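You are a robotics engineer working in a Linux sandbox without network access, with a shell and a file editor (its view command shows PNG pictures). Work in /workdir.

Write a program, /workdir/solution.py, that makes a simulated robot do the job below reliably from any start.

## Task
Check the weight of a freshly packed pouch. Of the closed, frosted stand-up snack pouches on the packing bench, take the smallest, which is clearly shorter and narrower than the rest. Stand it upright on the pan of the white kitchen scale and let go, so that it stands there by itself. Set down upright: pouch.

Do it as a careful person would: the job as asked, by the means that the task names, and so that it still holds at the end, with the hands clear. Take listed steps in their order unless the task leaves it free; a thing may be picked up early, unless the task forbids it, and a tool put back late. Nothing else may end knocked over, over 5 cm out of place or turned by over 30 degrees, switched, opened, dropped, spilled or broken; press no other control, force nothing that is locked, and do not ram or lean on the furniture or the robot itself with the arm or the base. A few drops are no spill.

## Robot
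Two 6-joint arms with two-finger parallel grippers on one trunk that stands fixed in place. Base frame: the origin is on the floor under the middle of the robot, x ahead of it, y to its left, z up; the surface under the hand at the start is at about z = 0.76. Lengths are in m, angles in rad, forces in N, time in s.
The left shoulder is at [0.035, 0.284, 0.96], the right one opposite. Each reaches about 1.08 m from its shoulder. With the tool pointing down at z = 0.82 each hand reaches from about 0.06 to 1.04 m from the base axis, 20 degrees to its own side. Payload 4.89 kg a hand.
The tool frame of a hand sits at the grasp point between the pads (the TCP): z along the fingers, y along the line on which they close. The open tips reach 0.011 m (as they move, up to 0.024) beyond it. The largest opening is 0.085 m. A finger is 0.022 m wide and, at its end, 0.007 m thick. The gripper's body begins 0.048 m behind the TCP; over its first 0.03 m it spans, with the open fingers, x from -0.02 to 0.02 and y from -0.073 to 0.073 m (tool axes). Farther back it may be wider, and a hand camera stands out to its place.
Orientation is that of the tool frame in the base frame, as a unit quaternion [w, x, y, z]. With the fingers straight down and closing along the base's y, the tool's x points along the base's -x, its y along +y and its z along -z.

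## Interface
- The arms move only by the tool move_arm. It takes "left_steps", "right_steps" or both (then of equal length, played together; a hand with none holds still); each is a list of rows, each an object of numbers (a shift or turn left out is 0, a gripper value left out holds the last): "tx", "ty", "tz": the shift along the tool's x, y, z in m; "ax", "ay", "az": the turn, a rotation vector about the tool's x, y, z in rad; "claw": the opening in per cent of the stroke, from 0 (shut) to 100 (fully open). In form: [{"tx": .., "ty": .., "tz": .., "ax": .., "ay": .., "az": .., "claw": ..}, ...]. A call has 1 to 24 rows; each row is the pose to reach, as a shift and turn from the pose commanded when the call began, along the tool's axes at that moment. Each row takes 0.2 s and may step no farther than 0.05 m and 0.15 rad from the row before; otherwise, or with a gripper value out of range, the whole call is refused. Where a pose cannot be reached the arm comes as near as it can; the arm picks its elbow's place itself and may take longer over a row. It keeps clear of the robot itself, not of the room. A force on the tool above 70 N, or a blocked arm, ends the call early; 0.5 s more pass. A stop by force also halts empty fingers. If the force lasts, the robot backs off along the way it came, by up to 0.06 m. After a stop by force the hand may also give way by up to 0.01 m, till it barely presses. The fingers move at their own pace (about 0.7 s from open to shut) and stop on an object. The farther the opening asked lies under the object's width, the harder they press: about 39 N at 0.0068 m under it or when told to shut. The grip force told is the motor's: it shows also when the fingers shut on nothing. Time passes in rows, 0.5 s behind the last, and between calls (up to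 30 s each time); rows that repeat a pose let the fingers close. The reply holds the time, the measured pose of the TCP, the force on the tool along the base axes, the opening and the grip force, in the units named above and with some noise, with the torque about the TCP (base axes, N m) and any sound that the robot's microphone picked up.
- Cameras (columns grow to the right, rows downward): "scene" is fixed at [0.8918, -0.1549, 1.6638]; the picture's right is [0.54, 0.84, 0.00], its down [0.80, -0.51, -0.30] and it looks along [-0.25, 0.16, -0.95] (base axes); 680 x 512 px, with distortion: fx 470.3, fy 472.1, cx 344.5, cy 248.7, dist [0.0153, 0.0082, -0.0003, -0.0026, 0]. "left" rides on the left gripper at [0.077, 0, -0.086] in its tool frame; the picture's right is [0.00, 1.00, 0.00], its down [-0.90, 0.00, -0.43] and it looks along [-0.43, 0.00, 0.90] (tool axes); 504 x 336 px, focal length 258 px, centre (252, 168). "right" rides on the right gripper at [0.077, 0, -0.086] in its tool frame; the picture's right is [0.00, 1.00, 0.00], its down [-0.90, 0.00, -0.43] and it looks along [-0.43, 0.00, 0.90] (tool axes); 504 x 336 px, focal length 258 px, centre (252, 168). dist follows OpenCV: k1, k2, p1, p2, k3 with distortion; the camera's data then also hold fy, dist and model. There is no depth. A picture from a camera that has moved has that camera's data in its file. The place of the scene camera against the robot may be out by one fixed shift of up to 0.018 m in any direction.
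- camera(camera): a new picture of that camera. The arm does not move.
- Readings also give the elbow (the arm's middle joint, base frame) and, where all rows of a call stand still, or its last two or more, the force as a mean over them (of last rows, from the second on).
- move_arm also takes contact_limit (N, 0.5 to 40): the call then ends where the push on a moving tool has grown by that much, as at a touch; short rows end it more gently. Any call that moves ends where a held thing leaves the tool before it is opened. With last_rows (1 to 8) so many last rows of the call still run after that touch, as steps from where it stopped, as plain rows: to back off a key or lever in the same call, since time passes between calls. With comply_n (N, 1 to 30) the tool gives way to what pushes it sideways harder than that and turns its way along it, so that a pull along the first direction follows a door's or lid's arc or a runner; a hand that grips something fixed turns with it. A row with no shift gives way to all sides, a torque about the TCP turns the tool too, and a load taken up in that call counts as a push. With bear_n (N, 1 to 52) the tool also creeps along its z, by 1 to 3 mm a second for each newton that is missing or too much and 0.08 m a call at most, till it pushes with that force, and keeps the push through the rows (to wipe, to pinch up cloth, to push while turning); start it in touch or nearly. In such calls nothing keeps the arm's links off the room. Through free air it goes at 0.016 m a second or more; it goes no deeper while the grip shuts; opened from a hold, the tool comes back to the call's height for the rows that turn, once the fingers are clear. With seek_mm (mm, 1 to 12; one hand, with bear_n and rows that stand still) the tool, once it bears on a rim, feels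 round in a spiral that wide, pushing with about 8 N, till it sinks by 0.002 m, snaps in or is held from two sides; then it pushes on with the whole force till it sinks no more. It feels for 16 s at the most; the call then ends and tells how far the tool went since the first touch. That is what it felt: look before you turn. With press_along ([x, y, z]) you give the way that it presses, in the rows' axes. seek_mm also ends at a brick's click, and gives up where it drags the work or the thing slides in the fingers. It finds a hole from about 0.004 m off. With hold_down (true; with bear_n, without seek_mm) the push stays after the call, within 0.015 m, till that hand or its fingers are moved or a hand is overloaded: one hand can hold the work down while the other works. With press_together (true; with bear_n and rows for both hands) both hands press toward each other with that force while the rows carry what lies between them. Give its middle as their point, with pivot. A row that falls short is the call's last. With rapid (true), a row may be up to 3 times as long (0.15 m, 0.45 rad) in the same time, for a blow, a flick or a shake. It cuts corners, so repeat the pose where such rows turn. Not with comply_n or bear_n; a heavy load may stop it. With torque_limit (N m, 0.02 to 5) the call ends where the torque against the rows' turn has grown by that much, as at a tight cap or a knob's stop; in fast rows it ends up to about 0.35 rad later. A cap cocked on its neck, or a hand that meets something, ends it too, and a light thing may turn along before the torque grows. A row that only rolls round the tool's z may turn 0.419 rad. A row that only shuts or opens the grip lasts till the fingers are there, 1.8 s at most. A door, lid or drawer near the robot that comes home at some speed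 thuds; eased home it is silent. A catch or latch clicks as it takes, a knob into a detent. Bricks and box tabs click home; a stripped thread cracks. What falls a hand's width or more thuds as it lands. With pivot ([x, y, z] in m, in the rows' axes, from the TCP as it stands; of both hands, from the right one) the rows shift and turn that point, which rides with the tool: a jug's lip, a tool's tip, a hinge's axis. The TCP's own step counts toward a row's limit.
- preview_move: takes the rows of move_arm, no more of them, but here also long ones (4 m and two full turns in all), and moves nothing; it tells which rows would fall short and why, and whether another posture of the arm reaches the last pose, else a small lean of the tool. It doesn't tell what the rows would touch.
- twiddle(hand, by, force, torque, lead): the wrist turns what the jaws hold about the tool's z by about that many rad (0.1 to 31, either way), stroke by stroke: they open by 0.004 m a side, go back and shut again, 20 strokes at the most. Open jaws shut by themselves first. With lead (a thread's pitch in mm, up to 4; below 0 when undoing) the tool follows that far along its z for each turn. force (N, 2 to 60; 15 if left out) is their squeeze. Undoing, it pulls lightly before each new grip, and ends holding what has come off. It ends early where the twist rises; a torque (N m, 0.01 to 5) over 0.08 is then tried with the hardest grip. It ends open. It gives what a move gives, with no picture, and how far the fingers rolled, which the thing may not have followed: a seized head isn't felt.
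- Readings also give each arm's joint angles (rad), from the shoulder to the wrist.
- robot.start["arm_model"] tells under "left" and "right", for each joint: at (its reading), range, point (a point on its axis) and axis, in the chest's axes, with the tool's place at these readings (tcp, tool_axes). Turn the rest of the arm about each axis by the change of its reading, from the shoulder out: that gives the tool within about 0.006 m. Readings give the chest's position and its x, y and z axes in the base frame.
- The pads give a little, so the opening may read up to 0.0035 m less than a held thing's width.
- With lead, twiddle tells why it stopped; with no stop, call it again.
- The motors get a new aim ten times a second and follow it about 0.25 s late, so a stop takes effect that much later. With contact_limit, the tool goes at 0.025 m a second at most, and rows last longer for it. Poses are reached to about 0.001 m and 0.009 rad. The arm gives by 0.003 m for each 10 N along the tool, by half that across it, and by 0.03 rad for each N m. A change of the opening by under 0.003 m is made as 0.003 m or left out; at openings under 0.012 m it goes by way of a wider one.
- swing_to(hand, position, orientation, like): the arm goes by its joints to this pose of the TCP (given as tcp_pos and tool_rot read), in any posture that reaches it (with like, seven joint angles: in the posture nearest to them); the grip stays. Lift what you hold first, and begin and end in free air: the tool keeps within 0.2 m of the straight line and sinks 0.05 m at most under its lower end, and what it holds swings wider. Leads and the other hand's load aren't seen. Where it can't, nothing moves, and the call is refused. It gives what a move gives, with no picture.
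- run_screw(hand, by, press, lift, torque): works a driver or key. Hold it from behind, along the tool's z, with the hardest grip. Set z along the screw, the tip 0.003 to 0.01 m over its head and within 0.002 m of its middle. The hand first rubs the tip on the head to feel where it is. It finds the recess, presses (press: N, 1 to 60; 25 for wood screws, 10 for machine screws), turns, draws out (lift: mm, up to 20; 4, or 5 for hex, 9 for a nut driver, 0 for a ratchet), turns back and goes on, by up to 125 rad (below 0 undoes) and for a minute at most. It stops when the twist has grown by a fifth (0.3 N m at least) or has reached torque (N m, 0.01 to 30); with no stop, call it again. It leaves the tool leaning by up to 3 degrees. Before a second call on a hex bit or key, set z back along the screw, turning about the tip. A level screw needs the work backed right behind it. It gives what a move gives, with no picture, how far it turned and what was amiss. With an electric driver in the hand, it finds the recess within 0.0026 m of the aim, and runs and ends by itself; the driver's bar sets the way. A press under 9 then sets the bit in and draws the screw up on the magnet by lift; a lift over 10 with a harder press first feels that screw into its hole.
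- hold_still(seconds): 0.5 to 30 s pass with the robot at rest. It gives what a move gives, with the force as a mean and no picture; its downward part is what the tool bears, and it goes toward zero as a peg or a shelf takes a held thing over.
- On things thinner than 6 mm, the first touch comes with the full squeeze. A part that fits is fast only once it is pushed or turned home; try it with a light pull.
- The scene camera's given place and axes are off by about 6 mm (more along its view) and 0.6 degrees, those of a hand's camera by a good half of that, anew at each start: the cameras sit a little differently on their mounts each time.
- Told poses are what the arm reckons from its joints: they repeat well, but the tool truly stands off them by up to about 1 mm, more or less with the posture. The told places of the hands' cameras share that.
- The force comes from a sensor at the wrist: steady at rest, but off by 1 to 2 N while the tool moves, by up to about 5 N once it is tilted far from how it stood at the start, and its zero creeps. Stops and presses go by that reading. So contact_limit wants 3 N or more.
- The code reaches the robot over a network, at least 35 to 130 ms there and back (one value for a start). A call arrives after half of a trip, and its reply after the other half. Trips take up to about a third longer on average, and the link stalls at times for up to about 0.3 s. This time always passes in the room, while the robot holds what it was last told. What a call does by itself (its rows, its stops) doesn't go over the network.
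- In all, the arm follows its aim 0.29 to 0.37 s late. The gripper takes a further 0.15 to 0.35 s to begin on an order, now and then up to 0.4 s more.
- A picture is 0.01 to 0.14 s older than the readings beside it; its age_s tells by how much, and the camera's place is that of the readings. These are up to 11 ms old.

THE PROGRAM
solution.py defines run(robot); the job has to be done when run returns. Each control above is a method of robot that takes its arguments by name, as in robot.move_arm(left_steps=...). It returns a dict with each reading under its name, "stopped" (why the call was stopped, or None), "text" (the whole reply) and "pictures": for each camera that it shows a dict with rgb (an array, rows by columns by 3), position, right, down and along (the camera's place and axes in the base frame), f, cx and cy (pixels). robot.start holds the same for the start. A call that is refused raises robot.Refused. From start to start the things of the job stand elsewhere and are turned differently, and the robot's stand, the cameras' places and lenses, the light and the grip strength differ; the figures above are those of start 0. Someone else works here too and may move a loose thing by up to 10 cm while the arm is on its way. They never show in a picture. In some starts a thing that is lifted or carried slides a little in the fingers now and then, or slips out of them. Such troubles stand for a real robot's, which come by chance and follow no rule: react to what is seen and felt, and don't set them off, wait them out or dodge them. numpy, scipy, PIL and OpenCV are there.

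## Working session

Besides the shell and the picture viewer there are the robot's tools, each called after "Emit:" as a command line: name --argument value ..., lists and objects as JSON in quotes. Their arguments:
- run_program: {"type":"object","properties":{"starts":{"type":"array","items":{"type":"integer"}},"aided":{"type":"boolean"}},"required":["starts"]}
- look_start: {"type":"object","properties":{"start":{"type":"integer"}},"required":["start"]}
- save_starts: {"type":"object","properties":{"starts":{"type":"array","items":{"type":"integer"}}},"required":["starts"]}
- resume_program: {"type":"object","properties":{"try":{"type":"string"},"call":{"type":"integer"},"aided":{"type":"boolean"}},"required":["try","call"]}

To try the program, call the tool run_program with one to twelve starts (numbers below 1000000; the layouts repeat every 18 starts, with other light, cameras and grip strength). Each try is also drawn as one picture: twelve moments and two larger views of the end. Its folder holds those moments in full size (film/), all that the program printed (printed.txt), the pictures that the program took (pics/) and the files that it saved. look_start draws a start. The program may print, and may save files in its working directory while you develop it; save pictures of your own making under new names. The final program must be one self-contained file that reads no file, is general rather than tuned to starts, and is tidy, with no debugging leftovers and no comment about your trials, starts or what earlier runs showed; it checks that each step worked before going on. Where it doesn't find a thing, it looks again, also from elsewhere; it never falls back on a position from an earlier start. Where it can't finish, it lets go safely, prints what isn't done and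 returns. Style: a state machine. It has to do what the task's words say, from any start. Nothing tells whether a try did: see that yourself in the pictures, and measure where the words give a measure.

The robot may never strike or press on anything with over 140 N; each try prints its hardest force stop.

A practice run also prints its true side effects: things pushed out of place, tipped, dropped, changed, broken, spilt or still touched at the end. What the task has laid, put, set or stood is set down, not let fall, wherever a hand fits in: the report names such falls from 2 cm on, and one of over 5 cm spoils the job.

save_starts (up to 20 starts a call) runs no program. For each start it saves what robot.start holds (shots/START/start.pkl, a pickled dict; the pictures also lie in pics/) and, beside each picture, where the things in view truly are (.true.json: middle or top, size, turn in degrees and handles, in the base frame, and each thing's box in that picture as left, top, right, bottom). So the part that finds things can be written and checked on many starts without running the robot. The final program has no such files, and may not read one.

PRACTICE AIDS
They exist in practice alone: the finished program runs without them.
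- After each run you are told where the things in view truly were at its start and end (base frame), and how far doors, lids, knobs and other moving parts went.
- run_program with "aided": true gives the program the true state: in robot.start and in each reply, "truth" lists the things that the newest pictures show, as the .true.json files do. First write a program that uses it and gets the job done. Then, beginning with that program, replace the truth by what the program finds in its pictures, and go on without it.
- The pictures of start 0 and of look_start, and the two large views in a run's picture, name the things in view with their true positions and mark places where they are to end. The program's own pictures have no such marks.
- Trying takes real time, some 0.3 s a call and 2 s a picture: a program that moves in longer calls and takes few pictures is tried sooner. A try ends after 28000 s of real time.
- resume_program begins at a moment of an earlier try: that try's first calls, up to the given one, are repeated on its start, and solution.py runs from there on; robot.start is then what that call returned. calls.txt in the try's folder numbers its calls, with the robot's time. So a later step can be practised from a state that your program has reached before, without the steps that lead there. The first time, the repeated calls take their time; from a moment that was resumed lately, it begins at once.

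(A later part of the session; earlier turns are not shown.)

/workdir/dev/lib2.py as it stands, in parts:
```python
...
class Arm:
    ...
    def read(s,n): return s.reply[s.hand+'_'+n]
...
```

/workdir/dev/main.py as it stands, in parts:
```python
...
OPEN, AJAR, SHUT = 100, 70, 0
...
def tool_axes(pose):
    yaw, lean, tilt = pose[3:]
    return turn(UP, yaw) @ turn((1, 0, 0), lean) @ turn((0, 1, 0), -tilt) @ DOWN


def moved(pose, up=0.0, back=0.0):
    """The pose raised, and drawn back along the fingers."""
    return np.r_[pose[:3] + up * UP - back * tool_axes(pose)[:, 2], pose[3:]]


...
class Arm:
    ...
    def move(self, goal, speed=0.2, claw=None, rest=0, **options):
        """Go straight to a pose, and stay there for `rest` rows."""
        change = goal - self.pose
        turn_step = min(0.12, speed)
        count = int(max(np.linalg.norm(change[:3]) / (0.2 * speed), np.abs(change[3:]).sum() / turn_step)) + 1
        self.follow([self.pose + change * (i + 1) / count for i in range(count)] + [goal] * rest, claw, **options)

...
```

```bash
cd /workdir; ls; ls dev runs; cat dev/main.py
```

```text
dev
pics
runs
shots
solution.py
start0
dev:
base.py
col.py
data.py
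e1.py
e2.py
e3.py
e4.py
e5.py
ev.py
geo.py
harness.py
kin.py
lib2.py
main.py
mont.py
offline.py
pk.py
vis.py

runs:
002_start7
003_start1
005_start0
005_start4
005_start7
005_start9
006_start2
007_start15
007_start2
007_start3
007_start8
008_start2
"""Stand the smallest snack pouch on the pan of the kitchen scale.

The film is all but invisible, so the pouch is found by its bundle of pink wafer
rolls, and told from the larger pouches by that bundle's size. One hand pinches the
seal from above, carries the pouch low, lowers it till the pan bears it and lets go.
"""
import itertools
from dataclasses import dataclass
from enum import Enum, auto

import cv2
import numpy as np
from scipy.optimize import minimize
from scipy.spatial.transform import Rotation

BENCH_Z = 0.76
BENCH_AREA = np.array([[0.30, -0.65], [1.15, 0.65]])
UP = np.array([0.0, 0.0, 1.0])

POUCH_WIDTH, POUCH_HEIGHT = 0.123, 0.135
ROLLS_STANDING = (0.074, 0.027, 0.083)   # the bundle: along its heading, across, high
ROLLS_LYING = (0.080, 0.070, 0.026)
SCALE_SIZE = (0.22, 0.17)                # heading: from the display to the pan
SCALE_TOP = BENCH_Z + 0.018
PAN_CENTRE, PAN_HALF = (0.018, 0.0), 0.07
TARE_BUTTON = np.array([-0.086, -0.055])

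PINCH_BELOW_TOP = 0.014                  # middle of the seal, under the pouch's top edge
PINCH_AHEAD = 0.012                      # middle of the pads' contact, beyond the TCP
CARRY_LIFT = 0.042
BEARING_FORCE = 0.8                      # a little more than the pouch weighs
OPEN, AJAR, SHUT = 100, 70, 0
MAX_PICKS, MAX_LOOKS, MAX_SEARCHES, MAX_CORRECTIONS = 10, 6, 6, 2


# ---------------------------------------------------------------- geometry

def wrap(angle, period=2 * np.pi):
    return (angle + period / 2) % period - period / 2


def ramp(x, zero, one):
    return np.clip((x - zero) / (one - zero), 0, 1)


def distance(a, b):
    return np.linalg.norm(a[:2] - b[:2])


def heading(origin, target):
    return np.arctan2(target[1] - origin[1], target[0] - origin[0])


def axes(yaw):
    """Rows: the directions along and across a heading."""
    return np.array([[np.cos(yaw), np.sin(yaw)], [-np.sin(yaw), np.cos(yaw)]])


def outline(pose, length, width, chamfer):
    """Corners of a chamfered rectangle at pose = (x, y, yaw)."""
    a, b = length / 2, width / 2
    half = np.array([[a, b - chamfer], [a - chamfer, b], [chamfer - a, b], [-a, b - chamfer]])
    return pose[:2] + np.vstack([half, -half]) @ axes(pose[2])


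def turn(axis, angle):
    x, y, z = axis
    cross = np.array([[0, -z, y], [z, 0, -x], [-y, x, 0.0]])
    return np.eye(3) + np.sin(angle) * cross + (1 - np.cos(angle)) * cross @ cross


# A tool pose is (x, y, z, yaw, lean, tilt). With the angles at zero the fingers point
# down and close along y. Tilt swings them forward, in the plane of the pads; lean
# swings them to the left, out of that plane.
DOWN = np.diag([-1.0, 1.0, -1.0])


def tool_axes(pose):
    yaw, lean, tilt = pose[3:]
    return turn(UP, yaw) @ turn((1, 0, 0), lean) @ turn((0, 1, 0), -tilt) @ DOWN


def moved(pose, up=0.0, back=0.0):
    """The pose raised, and drawn back along the fingers."""
    return np.r_[pose[:3] + up * UP - back * tool_axes(pose)[:, 2], pose[3:]]


def pinch_pose(xy, floor, yaw, lean, tilt):
    """The pose whose pads close on the seal of a pouch that stands at xy."""
    seal = np.r_[xy, floor + POUCH_HEIGHT - PINCH_BELOW_TOP, yaw, lean, tilt]
    return moved(seal, back=PINCH_AHEAD)


def view_pose(pinch):
    """A pose over a pinch from which the hand's camera looks along the seal."""
    pose = pinch.copy()
    pose[5] = max(pose[5], 0.15)
    return moved(pose, up=0.02, back=0.08)


# ---------------------------------------------------------------- vision

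@dataclass
class Pouch:
    xy: np.ndarray
    yaw: float
    floor: float
    standing: bool
    score: float


@dataclass
class Scale:
    xy: np.ndarray
    yaw: float

    @property
    def pan(self):
        return self.xy + PAN_CENTRE @ axes(self.yaw)

    def covers(self, xy, margin):
        return np.all(np.abs(axes(self.yaw) @ (xy - self.xy)) < np.array(SCALE_SIZE) / 2 - margin)

    def pan_margin(self, pouch):
        """How far inside the pan's edge the whole pouch stays."""
        ends = pouch.xy + np.outer([-0.5, 0.5], POUCH_WIDTH * axes(pouch.yaw)[0])
        return PAN_HALF - np.abs((ends - self.pan) @ axes(self.yaw).T).max()


def project(picture, points):
    rays = points - np.asarray(picture["position"])
    depth = np.maximum(rays @ picture["along"], 1e-3)
    x, y = (np.clip(rays @ picture[axis] / depth, -2, 2) for axis in ("right", "down"))
    k1, k2, p1, p2, k3 = picture.get("dist", (0,) * 5)
    r = x * x + y * y
    gain = 1 + r * (k1 + r * (k2 + r * k3))
    x, y = (x * gain + 2 * p1 * x * y + p2 * (r + 2 * x * x),
            y * gain + 2 * p2 * x * y + p1 * (r + 2 * y * y))
    return picture["f"] * x + picture["cx"], picture.get("fy", picture["f"]) * y + picture["cy"]


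class TopView:
    """An image of a picture, mapped onto a level plane at height z."""

    def __init__(self, picture, image, z, area, cell):
        self.origin, self.cell, self.z = area[0], cell, z
        self.eye = np.asarray(picture["position"])
        x, y = np.meshgrid(*(np.arange(low, high + cell / 2, cell) for low, high in area.T))
        u, v = project(picture, np.stack([x, y, np.full_like(x, z)], -1))
        self.map = cv2.remap(np.float32(image), np.float32(u), np.float32(v), cv2.INTER_LINEAR)

    def fill(self, points):
        mask = np.zeros(self.map.shape, np.uint8)
        hull = cv2.convexHull(np.int32(np.round(16 * (points - self.origin) / self.cell)))
        cv2.fillConvexPoly(mask, hull, 255, cv2.LINE_AA, 4)
        return mask / np.float32(255)

    def seen_at(self, points, z):
        """Where points at another height appear in this view."""
        return self.eye[:2] + (points - self.eye[:2]) * (self.eye[2] - self.z) / (self.eye[2] - z)

    def peak(self, values):
        return self.origin + self.cell * np.array(cv2.minMaxLoc(values)[3])


def around(xy, radius):
    return np.array([xy - radius, xy + radius])


def morph(image, operation, size):
    return cv2.morphologyEx(image, operation, cv2.getStructuringElement(cv2.MORPH_ELLIPSE, (size, size)))


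def best_pose(score, seeds):
    steps = np.vstack([np.zeros(3), np.diag([0.008, 0.008, 0.2])])
    fits = [minimize(lambda pose: -score(pose), seed, method="Nelder-Mead",
                     options=dict(initial_simplex=seed + steps, xatol=1e-3, fatol=1e-3))
            for seed in seeds]
    best = min(fits, key=lambda fit: fit.fun)
    return best.x, -best.fun


def levels(picture):
    """The picture's colours, smoothed and relative to its own brightness."""
    rgb = cv2.GaussianBlur(np.float32(picture["rgb"]), (0, 0), 0.7) + 8
    return rgb / np.percentile(rgb.max(2), 80)


def pinkness(picture):
    red, green, blue = np.moveaxis(levels(picture), 2, 0)
    redder, bluer = np.log(red / green), np.log(blue / green)
    return (ramp(redder, 0.25, 0.42) * ramp(redder, 0.92, 0.76) * ramp(bluer, -0.20, -0.08)
            * ramp(bluer, 0.36, 0.22) * ramp(red - 0.25 * redder, 0.32, 0.52))


def whiteness(picture):
    """1 for white, -1 for other colours, 0 for what may hide the scale: black and pink."""
    rgb = levels(picture)
    light = rgb.max(2)
    greener = rgb[..., 1] / np.maximum(rgb[..., 0], rgb[..., 2])
    white = ramp(rgb.min(2) / light, 0.70, 0.80) * ramp(light, 0.45, 0.65) * ramp(greener, 1.06, 1.02)
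    return white - (1 - white) * ramp(light, 0.35, 0.55) * (1 - pinkness(picture))


def fit_rolls(picture, pink, seed, floor, standing):
    """Fit a box to the pink: its top has to be pink, and nothing beyond its outline."""
    length, width, height = ROLLS_STANDING if standing else ROLLS_LYING
    eye = np.asarray(picture["position"])
    xy = eye[:2] + (seed[:2] - eye[:2]) * (eye[2] - floor - height) / (eye[2] - seed[2])
    view = TopView(picture, pink, floor + height, around(xy, 0.09), 0.001)
    solid = morph(morph(morph(view.map, cv2.MORPH_OPEN, 3), cv2.MORPH_CLOSE, 9), cv2.MORPH_OPEN, 7)

    def score(pose):
        top = outline(pose, length, width, 0.006)
        body = view.fill(np.vstack([top, view.seen_at(top, floor)]))
        return (solid * (view.fill(top) + body - 1)).sum() * view.cell ** 2 / (length * width)

    pose, fit = best_pose(score, [np.r_[xy, yaw] for yaw in np.arange(4) * np.pi / 4])
    return Pouch(pose[:2], pose[2], floor, standing, fit)


def find_pouch(picture, scale, area=BENCH_AREA):
    """The small pouch, standing or lying, on the bench or on the scale; or None."""
    pink = pinkness(picture)
    z = BENCH_Z + ROLLS_STANDING[2]
    view = TopView(picture, pink, z, area, 0.002)
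    density = cv2.GaussianBlur(morph(view.map, cv2.MORPH_OPEN, 3), (0, 0), 8)
    fits = []
    for _ in range(3):
        if density.max() < 0.08:
            break
        seed = np.r_[view.peak(density), z]
        density *= 1 - view.fill(outline(seed * (1, 1, 0), 0.14, 0.14, 0.04))
        for standing in (True, False):
            fit = fit_rolls(picture, pink, seed, BENCH_Z, standing)
            if scale and scale.covers(fit.xy, 0.02):
                fit = fit_rolls(picture, pink, seed, SCALE_TOP, standing)
            fits.append(fit)
    return max((fit for fit in fits if fit.score > (0.25 if fit.standing else 0.6)),
               key=lambda fit: fit.score, default=None)


def find_scale(picture, known=None):
    """The scale, or None unless enough of its edge shows to fix its place."""
    white = whiteness(picture)

    def template(view, pose):
        rim = view.fill(outline(pose, SCALE_SIZE[0] + 0.05, SCALE_SIZE[1] + 0.05, 0.025))
        return 2 * view.fill(outline(pose, *SCALE_SIZE, 0.012)) - rim

    wide = TopView(picture, white, SCALE_TOP, around(known.xy, 0.3) if known else BENCH_AREA, 0.005)
    stamp = TopView(picture, white, SCALE_TOP, around(np.zeros(2), 0.175), 0.005)
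    matches = {yaw: cv2.filter2D(wide.map, -1, template(stamp, np.array([0, 0, yaw])),
                                 borderType=cv2.BORDER_CONSTANT) for yaw in np.arange(12) * np.pi / 12}
    yaw = max(matches, key=lambda yaw: matches[yaw].max())
    seed = np.r_[wide.peak(matches[yaw]), yaw]
    view = TopView(picture, white, SCALE_TOP, around(seed[:2], 0.2), 0.002)

    def score(pose):
        shape = template(view, pose)
        return (view.map * shape).sum() / np.abs(shape).sum()

    pose, fit = best_pose(score, [seed])
    shape = template(view, pose)
    agreement = (view.map * shape).sum() / max(np.abs(view.map * shape).sum(), 1)
    shifted = max(score(pose + np.r_[0.012 * sign * axis, 0]) for axis in axes(pose[2]) for sign in (-1, 1))
    if fit < 0.45 or agreement < 0.75 or fit - shifted < 0.035:
        return None

    def button_contrast(yaw):
        spot = np.r_[pose[:2] + TARE_BUTTON @ axes(yaw), yaw]
        button, ring = view.fill(outline(spot, 0.014, 0.014, 0.004)), view.fill(outline(spot, 0.04, 0.04, 0.012))
        return np.average(view.map, weights=ring) - np.average(view.map, weights=button)

    # The tare button marks the display's end; unseen, that end is taken as unchanged.
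    before = known.yaw if known else 0.0
    yaw = before + wrap(pose[2] - before, np.pi)
    if button_contrast(yaw + np.pi) > max(button_contrast(yaw), 0) + 0.35:
        yaw += np.pi
    return Scale(pose[:2], yaw)


# ---------------------------------------------------------------- arms

class Stopped(Exception):
    """A move ended before it reached its pose."""


class Arm:
    def __init__(self, robot, hand):
        self.robot, self.hand = robot, hand
        self.side = 1 if hand == "left" else -1
        model = robot.start["arm_model"][hand]
        chest = np.array(robot.start["chest position"])
        joints = [i for i, axis in enumerate(model["axis"]) if np.linalg.norm(axis) > 0.5]
        self.home, self.limits, self.joint_axes = (np.array(model[key])[joints] for key in ("at", "range", "axis"))
        self.joint_points = np.array(model["point"])[joints] + chest
        self.home_tcp, self.home_axes = np.array(model["tcp"]) + chest, np.array(model["tool_axes"]).T
        self.reply = robot.start
        self.pose = self.measured_pose()

    def reading(self, name):
        return self.reply[f"{self.hand}_{name}"]

    def measured_pose(self):
        rotation = Rotation.from_quat(np.roll(self.reading("tool_rot"), -1)) * Rotation.from_matrix(DOWN)
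        return np.r_[self.reading("tcp_pos"), rotation.as_euler("ZXY") * (1, 1, -1)]

    def bearing(self, xy):
        """The heading from this arm's shoulder to a place."""
        return heading(self.joint_points[0], xy)

    def forward(self, angles):
        """The tool's place and axes at these joint angles, and the Jacobian."""
        rotation, shift, directions, points = np.eye(3), np.zeros(3), [], []
        for axis, point, angle in zip(self.joint_axes, self.joint_points, angles - self.home):
            directions.append(rotation @ axis)
            points.append(rotation @ point + shift)
            rotation = rotation @ turn(axis, angle)
            shift = points[-1] - rotation @ point
        tcp = rotation @ self.home_tcp + shift
        return tcp, rotation @ self.home_axes, np.c_[np.cross(directions, tcp - points), directions].T

    def reaches(self, pose, elbow_bend=0.35):
        """Whether the arm gets there with its elbow still bent and its wrist off the stops."""
        angles, goal = self.home, tool_axes(pose)
        for _ in range(25):
            tcp, rotation, jacobian = self.forward(angles)
            error = np.r_[pose[:3] - tcp, Rotation.from_matrix(goal @ rotation.T).as_rotvec()]
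            if np.linalg.norm(error) < 1e-3:
                return angles[2] > elbow_bend and abs(angles[5]) < 2.85 and abs(np.sin(angles[4])) > 0.3
            step = jacobian.T @ np.linalg.solve(jacobian @ jacobian.T + 1e-4 * np.eye(6), error)
            angles = np.clip(angles + step * min(1, 0.5 / np.abs(step).max()), *self.limits.T)
        return False

    def move(self, goal, speed=0.2, claw=None, rest=0, **options):
        """Go straight to a pose, and stay there for `rest` rows."""
        change = goal - self.pose
        turn_step = min(0.12, speed)
        count = int(max(np.linalg.norm(change[:3]) / (0.2 * speed), np.abs(change[3:]).sum() / turn_step)) + 1
        self.follow([self.pose + change * (i + 1) / count for i in range(count)] + [goal] * rest, claw, **options)

    def follow(self, path, claw=None, **options):
        for first in range(0, len(path), 24):
            frame, rows = tool_axes(self.pose), []
            for pose in path[first:first + 24]:
                values = np.r_[frame.T @ (pose[:3] - self.pose[:3]),
                               Rotation.from_matrix(frame.T @ tool_axes(pose)).as_rotvec()]
                rows.append(dict(zip(("tx", "ty", "tz", "ax", "ay", "az"), values.tolist())))
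                if claw is not None:
                    rows[-1]["claw"] = claw
            self.reply = self.robot.move_arm(**{f"{self.hand}_steps": rows}, **options)
            self.pose = pose
            if self.reply["stopped"] or np.linalg.norm(pose[:3] - self.reading("tcp_pos")) > 0.008:
                self.pose = self.measured_pose()
                raise Stopped(self.reply["stopped"] or "the pose is out of reach")

    def grip(self, claw):
        self.move(self.pose, claw=claw, rest=2)

    def holds(self):
        return self.reading("opening") > 0.0006 and self.reading("gripper_force") > 3

    def upward_force(self):
        return self.reply.get(f"{self.hand}_mean force", self.reading("wrist_force"))[2]

    def park(self):
        """Go out of the other arm's way, with the camera on the bench's middle."""
        parked = np.array([0.34, 0.56 * self.side, 1.10, -0.9 * self.side, 0.0, 0.5])
        if not np.allclose(self.pose, parked):
            self.rise()
            self.move(parked, claw=OPEN)

    def rise(self):
        """Get the fingers above the pouch's top."""
        missing = SCALE_TOP + POUCH_HEIGHT + 0.045 - self.pose[2]
        if missing > 0.005:
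            self.move(moved(self.pose, up=0.5 * missing, back=0.5 * missing / tool_axes(self.pose)[2, 2] * -1), 0.1)


@dataclass
class Plan:
    arm: Arm
    yaw: float
    lean: float
    tilt: float


def placing_pose(arm, scale, yaw, tilt):
    """The pose that stands the pouch on the pan, best along a diagonal, where it has most room."""
    bearing = arm.bearing(scale.pan)
    options = scale.yaw + np.arange(24) * np.pi / 12
    options = [option for option in bearing + wrap(options - bearing) if abs(option - bearing) < 1.9]
    options.sort(key=lambda option: 0.4 * abs(option - yaw) + abs(wrap(option - scale.yaw - np.pi / 4, np.pi / 2)))
    for option in options:
        pose = pinch_pose(scale.pan, SCALE_TOP, option, 0.0, tilt)
        if arm.reaches(moved(pose, up=0.03)) and arm.reaches(view_pose(pose), 0.25):
            return pose
    return None


def make_plan(arms, pouch, scale, preferred=None):
    """The arm and the most upright hand that reach both the pouch and the pan."""
    options = []
    for arm, flip, tilt, lean in itertools.product(arms, (0, np.pi), range(0, 50, 5), (0, 6, -6, 12, -12, 20, -20)):
        bearing = arm.bearing(pouch.xy)
        aside = wrap(pouch.yaw + flip - bearing)
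        if abs(aside) < 1.9:
            cost = tilt / 10 + abs(lean) / 4 + 0.3 * abs(aside)
            if preferred and (arm is not preferred.arm or abs(bearing + aside - preferred.yaw) > np.pi / 2):
                cost += 1.5
            options.append((cost, Plan(arm, bearing + aside, np.radians(lean), np.radians(tilt))))
    for _, plan in sorted(options, key=lambda option: option[0]):
        pinch = pinch_pose(pouch.xy, pouch.floor, plan.yaw, plan.lean, plan.tilt)
        if (plan.arm.reaches(moved(pinch, up=CARRY_LIFT)) and plan.arm.reaches(view_pose(pinch), 0.25)
                and placing_pose(plan.arm, scale, plan.yaw, plan.tilt) is not None):
            return plan
    return None


# ---------------------------------------------------------------- the job

class State(Enum):
    SEARCH = auto()
    APPROACH = auto()
    PINCH = auto()
    LIFT = auto()
    CARRY = auto()
    LOWER = auto()
    RELEASE = auto()
    INSPECT = auto()
    CONFIRM = auto()
    RECOVER = auto()
    GIVE_UP = auto()
    END = auto()


class Job:
    def __init__(self, robot):
        self.robot = robot
        self.arms = [Arm(robot, hand) for hand in ("right", "left")]
        self.pouch = self.scale = self.plan = self.target = self.trouble = None
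        self.scene_error = np.zeros(2)
        self.picks = self.searches = self.corrections = 0

    def run(self):
        state = State.SEARCH
        while state is not State.END:
            try:
                state = getattr(self, state.name.lower())()
            except (Stopped, self.robot.Refused) as reason:
                print(f"{state.name}: {reason}")
                if state is State.GIVE_UP:
                    return
                state = self.fail(reason) if state is State.RECOVER else State.RECOVER

    def fail(self, trouble):
        self.trouble = trouble
        return State.GIVE_UP

    def picture(self, camera):
        return self.robot.camera(camera=camera)["pictures"][camera]

    def use(self, arm):
        self.arm = arm
        for other in self.arms:
            if other is not arm:
                other.park()

    def look_at_pouch(self):
        """Renew the pouch's place, and the scale's if it shows, with the working hand's camera."""
        picture = self.picture(self.arm.hand)
        self.scale = find_scale(picture, self.scale) or self.scale
        pouch = find_pouch(picture, self.scale, around(self.pouch.xy, 0.2))
        self.pouch = pouch or self.pouch
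        return pouch

    def viewpoints(self):
        """Pictures from ever more places: as things stand, with the arms away, then from over the bench."""
        yield self.picture("scene")
        for arm in self.arms:
            arm.park()
        for camera in ("scene", "right", "left"):
            yield self.picture(camera)
        for arm, x, y in itertools.product(self.arms, (0.50, 0.68), (0.0, 0.3)):
            self.use(arm)
            arm.move(np.array([x, y * arm.side, 1.08, 0.0, 0.0, 0.1]), claw=OPEN)
            yield self.picture(arm.hand)

    def search(self):
        self.searches += 1
        if self.searches > MAX_SEARCHES:
            return self.fail("the pouch is lost from sight again and again")
        pouch = scale = None
        for picture in self.viewpoints():
            scale = scale or find_scale(picture)
            pouch = pouch or find_pouch(picture, scale)
            if pouch and scale:
                self.pouch, self.scale = pouch, scale
                return State.APPROACH
        return self.fail(f"the {'scale' if pouch else 'small pouch'} is not to be seen")

    def approach(self):
        """Hover over the pouch till a look shows it where the hand was aimed."""
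        for _ in range(MAX_LOOKS):
            if not self.pouch.standing:
                return self.fail("the pouch has fallen over")
            self.plan = make_plan(self.arms, self.pouch, self.scale, self.plan)
            if not self.plan:
                return self.fail("no hand reaches both the pouch and the pan")
            self.use(self.plan.arm)
            self.arm.rise()
            aim = self.aim()
            self.arm.move(view_pose(aim), claw=OPEN)
            if not self.look_at_pouch():
                return State.SEARCH
            if self.on_aim(aim, 0.025, 0.2):
                return State.PINCH
        return State.SEARCH

    def aim(self):
        plan = self.plan
        yaw = plan.yaw + wrap(self.pouch.yaw - plan.yaw, np.pi)
        return pinch_pose(self.pouch.xy, self.pouch.floor, yaw, plan.lean, plan.tilt)

    def on_aim(self, aim, shift, twist):
        change = self.aim() - aim
        return self.pouch.standing and np.linalg.norm(change[:3]) < shift and abs(change[3]) < twist

    def pinch(self):
        """Come down round the seal, looking again on the way, and shut the fingers."""
        self.picks += 1
        if self.picks > MAX_PICKS:
            return self.fail("the pouch does not stay in the fingers")
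        for height, speed in ((0.04, 0.12), (0.0, 0.07)):
            aim = self.aim()
            self.arm.move(moved(aim, up=height), speed, claw=OPEN if height else AJAR, contact_limit=None if height else 8)
            if not self.look_at_pouch() or not self.on_aim(aim, 0.015, 0.2):
                return State.RECOVER
        self.arm.grip(SHUT)
        return State.LIFT if self.arm.holds() else State.RECOVER

    def lift(self):
        # Over the pan the pouch only has to clear that.
        height = 0.012 if self.pouch.floor == SCALE_TOP else CARRY_LIFT
        self.arm.move(moved(self.arm.pose, up=height), 0.04, rest=1)
        return State.CARRY if self.arm.holds() else State.RECOVER

    def carry(self):
        """Bring the pouch over the pan, and follow the scale if it has been moved."""
        origin = self.arm.pose
        for _ in range(MAX_LOOKS):
            self.target = placing_pose(self.arm, self.scale, self.arm.pose[3], self.plan.tilt)
            if self.target is None:
                break
            self.arm.move(np.r_[self.target[:2], origin[2], self.target[3:]], 0.07)
            if not self.arm.holds():
                return State.RECOVER
            before = self.scale
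            self.look_at_scale()
            if distance(before.pan, self.scale.pan) < 0.004:
                return State.LOWER
        self.arm.move(origin, 0.07)
        self.target = self.aim()
        return State.LOWER

    def look_at_scale(self):
        idle = next(arm for arm in self.arms if arm is not self.arm)
        for camera in (self.arm.hand, idle.hand, "scene"):
            scale = find_scale(self.picture(camera), self.scale)
            if scale:
                if camera != "scene" or distance(scale.pan, self.scale.pan) > 0.035:
                    self.scale = scale
                return

    def lower(self):
        """Go down in short steps till the pouch's weight has left the hand."""
        self.arm.move(moved(self.arm.pose, up=-0.002), 0.02, rest=3)
        hanging = self.arm.upward_force()
        while self.arm.pose[2] > self.target[2] - 0.004:
            self.arm.move(moved(self.arm.pose, up=-0.0035), 0.02, rest=3)
            if self.arm.upward_force() > hanging + BEARING_FORCE:
                break
        return State.RELEASE if self.arm.holds() else State.RECOVER

    def release(self):
        self.arm.grip(AJAR)
        self.arm.rise()
        self.arm.move(view_pose(self.target), 0.12, claw=OPEN)
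        self.pouch.xy = self.target[:2]
        return State.INSPECT

    def inspect(self):
        """See from close by that the pouch stands well within the pan."""
        if not self.look_at_pouch():
            return State.SEARCH
        if not self.pouch.standing or distance(self.pouch.xy, self.scale.pan) > 0.04:
            return State.APPROACH
        if self.scale.pan_margin(self.pouch) < 0.004 and self.corrections < MAX_CORRECTIONS:
            self.corrections += 1
            return State.APPROACH
        return State.CONFIRM

    def confirm(self):
        """With both hands away, see that the pouch still stands there."""
        self.arm.park()
        for camera in ("scene", self.arm.hand):
            picture = self.picture(camera)
            scale = find_scale(picture, self.scale)
            pouch = scale and find_pouch(picture, scale, around(scale.pan, 0.2))
            if pouch and pouch.standing and distance(pouch.xy, scale.pan) < 0.05:
                print("Done: the small pouch stands on the scale's pan.")
                return State.END
        return State.SEARCH

    def recover(self):
        """After a slip, a miss or a stop: free the hand and find the pouch anew."""
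        self.let_go()
        self.pouch.xy = self.arm.pose[:2]
        self.arm.move(view_pose(np.r_[self.arm.pose[:2], SCALE_TOP + POUCH_HEIGHT, self.arm.pose[3:]]), 0.12)
        return State.APPROACH if self.look_at_pouch() else State.SEARCH

    def let_go(self):
        if self.arm.holds() and self.arm.reading("opening") < 0.01:
            floor = SCALE_TOP if self.scale.covers(self.arm.pose[:2], 0.0) else BENCH_Z
            self.target = pinch_pose(self.arm.pose[:2], floor, *self.arm.pose[3:])
            self.lower()
        self.arm.grip(OPEN)
        self.arm.rise()

    def give_up(self):
        print(f"Not done: the small pouch does not stand on the scale's pan, as {self.trouble}.")
        self.let_go()
        self.arm.park()
        return State.END


def run(robot):
    Job(robot).run()
```

```bash
cd /workdir; cat dev/harness.py; cat dev/offline.py; cat dev/data.py
```

```text
# ======== dev harness
import pickle, traceback
_run = run
class _Spy:
    def __init__(s, r):
        s._r = r; s.start = r.start; s.Refused = r.Refused; s.log = []; s.K = {}; s.n = 0; s.state='?'; s.job=None; s._truth(r.start)
    def _truth(s, rep):
        for t in rep.get('truth', []):
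            for n in ('small unlabelled', 'scale pan'):
                if n in t['name']:
                    if n=='scale pan' and n in s.K and np.linalg.norm(np.subtract(s.K[n]['top'],t['top']))>0.003: print('  ## SCALE MOVED',s.K[n]['top'],t['top'],t.get('yaw'))
                    s.K[n] = t
    def camera(s, camera):
        r = s._r.camera(camera=camera); s.n += 1; s._truth(r)
        s.log.append(dict(tag=s.state, cam=camera, n=s.n, pic=r['pictures'][camera], pouch=s.K.get('small unlabelled'), pan=s.K.get('scale pan'), rd={k: v for k, v in r.items() if k not in ('pictures', 'truth','text')}))
        return r
    def move_arm(s, **kw):
        r = s._r.move_arm(**kw); s.n += 1; s._truth(r)
        h = 'left' if 'left_steps' in kw else 'right'; t = s.K.get('small unlabelled')
        p = np.array(r[h + '_tcp_pos']); rel = ''
        if t:
            yaw = (Rotation.from_quat(np.roll(r[h+'_tool_rot'], -1)) * Rotation.from_matrix(DOWN)).as_euler('ZXY')[0]
            rel = 'pouch %s rel %s below %.0f' % (t['centre'], np.round(axes(yaw) @ (np.array(t['centre']) - p)[:2] * 1e3), (p[2] - t['centre'][2]) * 1e3)
        print('  %d t=%.1f %s %s op %.4f g %.0f F %s %s %s' % (s.n, r['t'], h[0], p, r[h + '_opening'], r[h + '_gripper_force'], r.get(h + '_mean force', r[h + '_wrist_force']), rel, (r['stopped'] or '')[:70]))
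        return r
    def __getattr__(s, n):
        f = getattr(s._r, n)
        def g(**kw):
            r = f(**kw); s.n += 1; s._truth(r); return r
        return g
_SPY = None; _TRACE = []
def _wrap_state(name):
    f = getattr(Job, name)
    def g(self):
        _SPY.state = name; _SPY.job = self; print('STATE', name); _TRACE.append(name[:4]); return f(self)
    setattr(Job, name, g)
for _s in State:
    if _s.name != 'END': _wrap_state(_s.name.lower())
_fp, _fs, _mp = find_pouch, find_scale, make_plan
def find_pouch(*a, **k):
    p = _fp(*a, **k); t = _SPY.K.get('small unlabelled')
    if p is None: print('  pouch: none')
    else: print('  pouch: %s yaw %.0f floor %.3f %s %.2f' % (p.xy.round(3), np.degrees(p.yaw), p.floor, 'standing' if p.standing else 'LYING', p.score), '' if not t else 'err %s true %s' % (np.round(axes(p.yaw) @ (p.xy - t['centre'][:2]) * 1e3), t['centre']))
    return p
def find_scale(*a, **k):
    p = _fs(*a, **k); t = _SPY.K.get('scale pan')
    if p is None: print('  scale: none', _SPY.log[-1]['cam'])
    else: print('  scale: %s yaw %.0f' % (p.pan.round(3), np.degrees(p.yaw)), _SPY.log[-1]['cam'], '' if not t else 'err %s' % np.round((p.pan - t['top'][:2]) * 1e3))
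    return p
def make_plan(*a, **k):
    p = _mp(*a, **k)
    if p:
        print('  plan', p.arm.hand, np.degrees([p.yaw, p.lean, p.tilt]).round()); _TRACE.append('[%s l%.0f t%.0f]'%(p.arm.hand[0],np.degrees(p.lean),np.degrees(p.tilt)))
    return p
def run(robot):
    global _SPY
    _SPY = _Spy(robot)
    try: _run(_SPY)
    except Exception: traceback.print_exc(); print(traceback.format_exc())
    pickle.dump(_SPY.log, open('log.pkl', 'wb'))
    t, s = _SPY.K.get('small unlabelled'), _SPY.K.get('scale pan')
    print('\n' * 1800 + 'TRACE', ' '.join(_TRACE), '' if not (t and s) else 'END %s' % np.round((np.array(t['centre']) - s['top']) * 1e3))
import sys; sys.path.insert(0,'dev')
from data import dataset
import main as M, numpy as np, time, pickle
class Rb: pass
for e in dataset(runs=False):
    if e['cam']!='scene': continue
    t0=time.time(); sc=M.find_scale(e['pic']); p=M.find_pouch(e['pic'],sc); t1=time.time()
    r=Rb(); r.start=e['rd']; arms=[M.Arm(r,h) for h in('right','left')]
    if not(sc and p): print(e['name'],sc,p); continue
    pl=M.make_plan(arms,p,sc); t2=time.time()
    pp=M.placing_pose(pl.arm,sc,pl.yaw,pl.tilt)
    print(e['name'],'pouch',((p.xy-e['pouch']['centre'][:2])*1e3).round(),p.standing,'%.2f'%p.score,'scale',((sc.pan-e['pan']['top'][:2])*1e3).round(),round(np.degrees(sc.yaw)),pl.arm.hand,np.degrees([pl.yaw,pl.lean,pl.tilt,pp[3]]).round(),'%.1f %.1f'%(t1-t0,t2-t1))
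import sys; sys.path.insert(0,'dev')
from geo import *
import os
def dataset(runs=True,shots=True):
    out=[]
    if shots:
      for d in sorted(glob.glob('shots/*'),key=lambda s:int(s.split('/')[1])):
        st=pickle.load(open(d+'/start.pkl','rb')); D={}
        for c in ['scene','left','right']:
            for t in json.load(open(f'{d}/pics/000_{c}.true.json'))['things']: D.setdefault(t['name'],t)
        for c in ['scene','left','right']:
            out.append(dict(name=f'{d[6:]}{c[0]}',tag='start',cam=c,pic=st['pictures'][c],pouch=D['small unlabelled pink wafer roll pouch'],pan=D['kitchen scale pan'],rd=st))
    if runs:
      for f in sorted(glob.glob('runs/*/log.pkl')):
        for i,e in enumerate(pickle.load(open(f,'rb'))):
            e['name']=f.split('/')[1].replace('start','')+':%d%s'%(i,e['tag']); out.append(e)
    return out
```

```bash
cd /workdir; python3 - <<'E'
s=open('dev/main.py').read()
s=s.replace('''        for height, speed in ((0.04, 0.12), (0.0, 0.07)):
            aim = self.aim()
            self.arm.move(moved(aim, up=height), speed, claw=OPEN if height else AJAR, contact_limit=None if height else 8)
''','''        for height, options in ((0.04, dict(speed=0.12)), (0.0, dict(contact_limit=8))):
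            aim = self.aim()
            self.arm.move(moved(aim, up=height), claw=OPEN, **options)
''')
s=s.replace("        self.scene_error = np.zeros(2)\n","")
s=s.replace("back=0.5 * missing / tool_axes(self.pose)[2, 2] * -1)","back=0.5 * missing / abs(tool_axes(self.pose)[2, 2]))")
open('dev/main.py','w').write(s)
E
cat dev/main.py dev/harness.py > solution.py
```

```text
(no output)
```

Emit:
run_program --starts '[0,1,9]' --aided true

```text
start 0: the program ran to its end; ended at 38 s after 26 calls; force stops 0; side effects: none; picture: runs/009_start0/film.png
truly, at the start (base frame, m): small unlabelled pink wafer roll pouch middle [0.908, -0.149, 0.828], turned -125.0 degrees; kitchen scale pan top [0.69, 0.1, 0.778], turned -90.0 degrees; memo pad middle [0.779, -0.17, 0.764], turned -110.0 degrees; clear wrapper middle [0.821, -0.14, 0.76], its own corners [[0.788, -0.101, 0.76], [0.78, -0.17, 0.76], [0.855, -0.178, 0.76], [0.862, -0.109, 0.76]], 100% lying open; tea carton flap middle [0.927, -0.288, 0.768], turned to 52.0 degrees (shut 0.0, open 88.0); kitchen scale tare button middle [0.586, 0.045, 0.779], slid to -0.0 (shut 0.0, open 0.002); kitchen scale middle [0.672, 0.1, 0.769], turned -90.0 degrees; foil tea packet middle [0.995, -0.283, 0.77], turned 94.0 degrees; tea carton middle [0.993, -0.284, 0.772], turned 94.0 degrees; jelly cup middle [1.005, -0.214, 0.772], turned -90.0 degrees
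truly, at the end (base frame, m): small unlabelled pink wafer roll pouch middle [0.668, 0.081, 0.845]; kitchen scale pan top [0.69, 0.1, 0.778], turned -90.0 degrees
truly, parts that move: tea carton flap turns from 0 (shut) to 88 (open) degrees: 52 at the start, 52 to 52 on the way, 52 at the end; kitchen scale tare button slides from 0 (shut) to 2 (open) mm: -0 at the start, -0 to -0 on the way, -0 at the end
 t=33.7 r [0.6829 0.0887 1.0099] op 0.0848 g 0 F [-0.2, 0.2, 0.3] pouch [0.668, 0.081, 0.845] rel [-16.   5.] below 165 
STATE inspect
  scale: [0.691 0.096] yaw 0 right err [ 1. -4.]
  pouch: [0.668 0.079] yaw 226 floor 0.778 standing 0.77 err [1. 2.] true [0.668, 0.081, 0.845]
STATE confirm
  25 t=38.4 r [ 0.3398 -0.5594  1.0995] op 0.0848 g 0 F [-0.9, 0.9, 0.9] pouch [0.668, 0.081, 0.845] rel [705. 144.] below 254 
  scale: [0.682 0.112] yaw -1 scene err [-8. 12.]
  pouch: [0.664 0.09 ] yaw 43 floor 0.778 standing 0.85 err [ 3. 10.] true [0.668, 0.081, 0.845]
Done: the small pouch stands on the scale's pan.





















































































































































































































































































































































































































































































































































































































































































































































































































































































































































































































































































































































































































































































































































































































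


















































































































































































































































































































































































































































TRACE sear appr [r l0 t0] pinc lift carr lowe rele insp conf END [-22. -19.  67.]

start 1: the program ran to its end; ended at 42 s after 29 calls; force stops 0; side effects: none; picture: runs/009_start1/film.png
truly, at the start (base frame, m): small unlabelled pink wafer roll pouch middle [0.732, -0.026, 0.827], turned 151.0 degrees; kitchen scale pan top [0.698, 0.185, 0.778], turned -90.0 degrees; kitchen scale middle [0.68, 0.185, 0.769], turned -90.0 degrees; kitchen scale tare button middle [0.594, 0.13, 0.779], slid to -0.0 (shut 0.0, open 0.002); memo pad middle [0.729, -0.17, 0.764], turned -110.0 degrees; clear wrapper middle [0.771, -0.14, 0.76], its own corners [[0.738, -0.101, 0.76], [0.73, -0.17, 0.76], [0.805, -0.178, 0.76], [0.812, -0.109, 0.76]], 100% lying open; mains lead plug middle [0.687, 0.453, 0.767], turned -128.0 degrees; charging cable tip middle [0.814, 0.334, 0.763], turned -122.0 degrees; tea carton flap middle [0.877, -0.288, 0.768], turned to 52.0 degrees (shut 0.0, open 88.0); charging cable middle [0.774, 0.516, 0.763]; mains lead middle [0.784, 0.556, 0.763]; jelly cup middle [0.955, -0.214, 0.772], turned -90.0 degrees; tea carton middle [0.943, -0.284, 0.772], turned 94.0 degrees; foil tea packet middle [0.945, -0.283, 0.77], turned 94.0 degrees
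truly, at the end (base frame, m): small unlabelled pink wafer roll pouch middle [0.708, 0.184, 0.845]; kitchen scale pan top [0.698, 0.185, 0.778], turned -90.0 degrees
truly, parts that move: kitchen scale tare button slides from 0 (shut) to 2 (open) mm: -0 at the start, -0 to -0 on the way, -0 at the end; tea carton flap turns from 0 (shut) to 88 (open) degrees: 52 at the start, 52 to 52 on the way, 52 at the end
  26 t=38.6 l [0.6905 0.1966 1.0107] op 0.0853 g 0 F [0.3, -0.2, -0.4] pouch [0.708, 0.184, 0.845] rel [21.  4.] below 166 
STATE inspect
  scale: [0.699 0.188] yaw -1 left err [1. 3.]
  pouch: [0.705 0.19 ] yaw 134 floor 0.778 standing 0.77 err [ 6. -2.] true [0.708, 0.184, 0.845]
STATE confirm
  28 t=42.2 l [0.34   0.5598 1.0999] op 0.0853 g 0 F [0.4, -0.4, -0.2] pouch [0.708, 0.184, 0.845] rel [523.  55.] below 255 
  scale: [0.701 0.176] yaw 0 scene err [ 3. -9.]
  pouch: [0.714 0.175] yaw 134 floor 0.778 standing 0.83 err [-11.   3.] true [0.708, 0.184, 0.845]
Done: the small pouch stands on the scale's pan.















































































































































































































































































































































































































































































































































































































































































































































































































































































































































































































































































































































































































































































































































































































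
























































































































































































































































































































































































































































TRACE sear appr [l l0 t0] pinc lift carr lowe rele insp conf END [10. -1. 67.]

start 9: the program ran to its end; ended at 128 s after 82 calls; force stops 0; side effects: none; picture: runs/009_start9/film.png
truly, at the start (base frame, m): small unlabelled pink wafer roll pouch middle [0.926, -0.084, 0.83], turned 120.0 degrees; kitchen scale pan top [0.805, 0.1, 0.778], turned -90.0 degrees; mains lead plug middle [0.737, 0.453, 0.767], turned -128.0 degrees; charging cable tip middle [0.864, 0.334, 0.763], turned -122.0 degrees; charging cable middle [0.824, 0.516, 0.763]; kitchen scale middle [0.787, 0.1, 0.769], turned -90.0 degrees; kitchen scale tare button middle [0.701, 0.045, 0.779], slid to -0.0 (shut 0.0, open 0.002); mains lead middle [0.834, 0.556, 0.763]; mains lead connector middle [0.747, 0.671, 0.766], turned 90.0 degrees; memo pad middle [0.779, -0.17, 0.764], turned -110.0 degrees
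truly, at the end (base frame, m): small unlabelled pink wafer roll pouch middle [0.805, 0.09, 0.845]; kitchen scale pan top [0.805, 0.1, 0.778], turned -90.0 degrees
truly, parts that move: kitchen scale tare button slides from 0 (shut) to 2 (open) mm: -0 at the start, -0 to -0 on the way, -0 at the end; tea carton flap turns from 0 (shut) to 88 (open) degrees: 52 at the start, 52 to 52 on the way, 52 at the end
5] rel [ 7. -9.] below 166 
STATE inspect
  scale: [0.801 0.099] yaw 360 left err [-4. -1.]
  pouch: [0.8   0.089] yaw 219 floor 0.778 standing 0.81 err [ 5. -2.] true [0.805, 0.09, 0.845]
STATE confirm
  81 t=127.8 l [0.3397 0.5597 1.1001] op 0.0848 g 0 F [0.1, 0.0, 0.4] pouch [0.805, 0.09, 0.845] rel [657.  75.] below 255 
  scale: [0.795 0.094] yaw 360 scene err [-10.  -6.]
  pouch: [0.794 0.083] yaw 217 floor 0.778 standing 0.55 err [13. -1.] true [0.805, 0.09, 0.845]
Done: the small pouch stands on the scale's pan.

















































































































































































































































































































































































































































































































































































































































































































































































































































































































































































































































































































































































































































































































































































































































































































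






















































































































































































































































































































































TRACE sear appr [r l6 t5] pinc lift carr lowe rele reco appr [r l12 t10] pinc lift carr lowe rele insp appr [l l0 t0] pinc lift carr lowe rele insp conf END [  0. -10.  67.]
```

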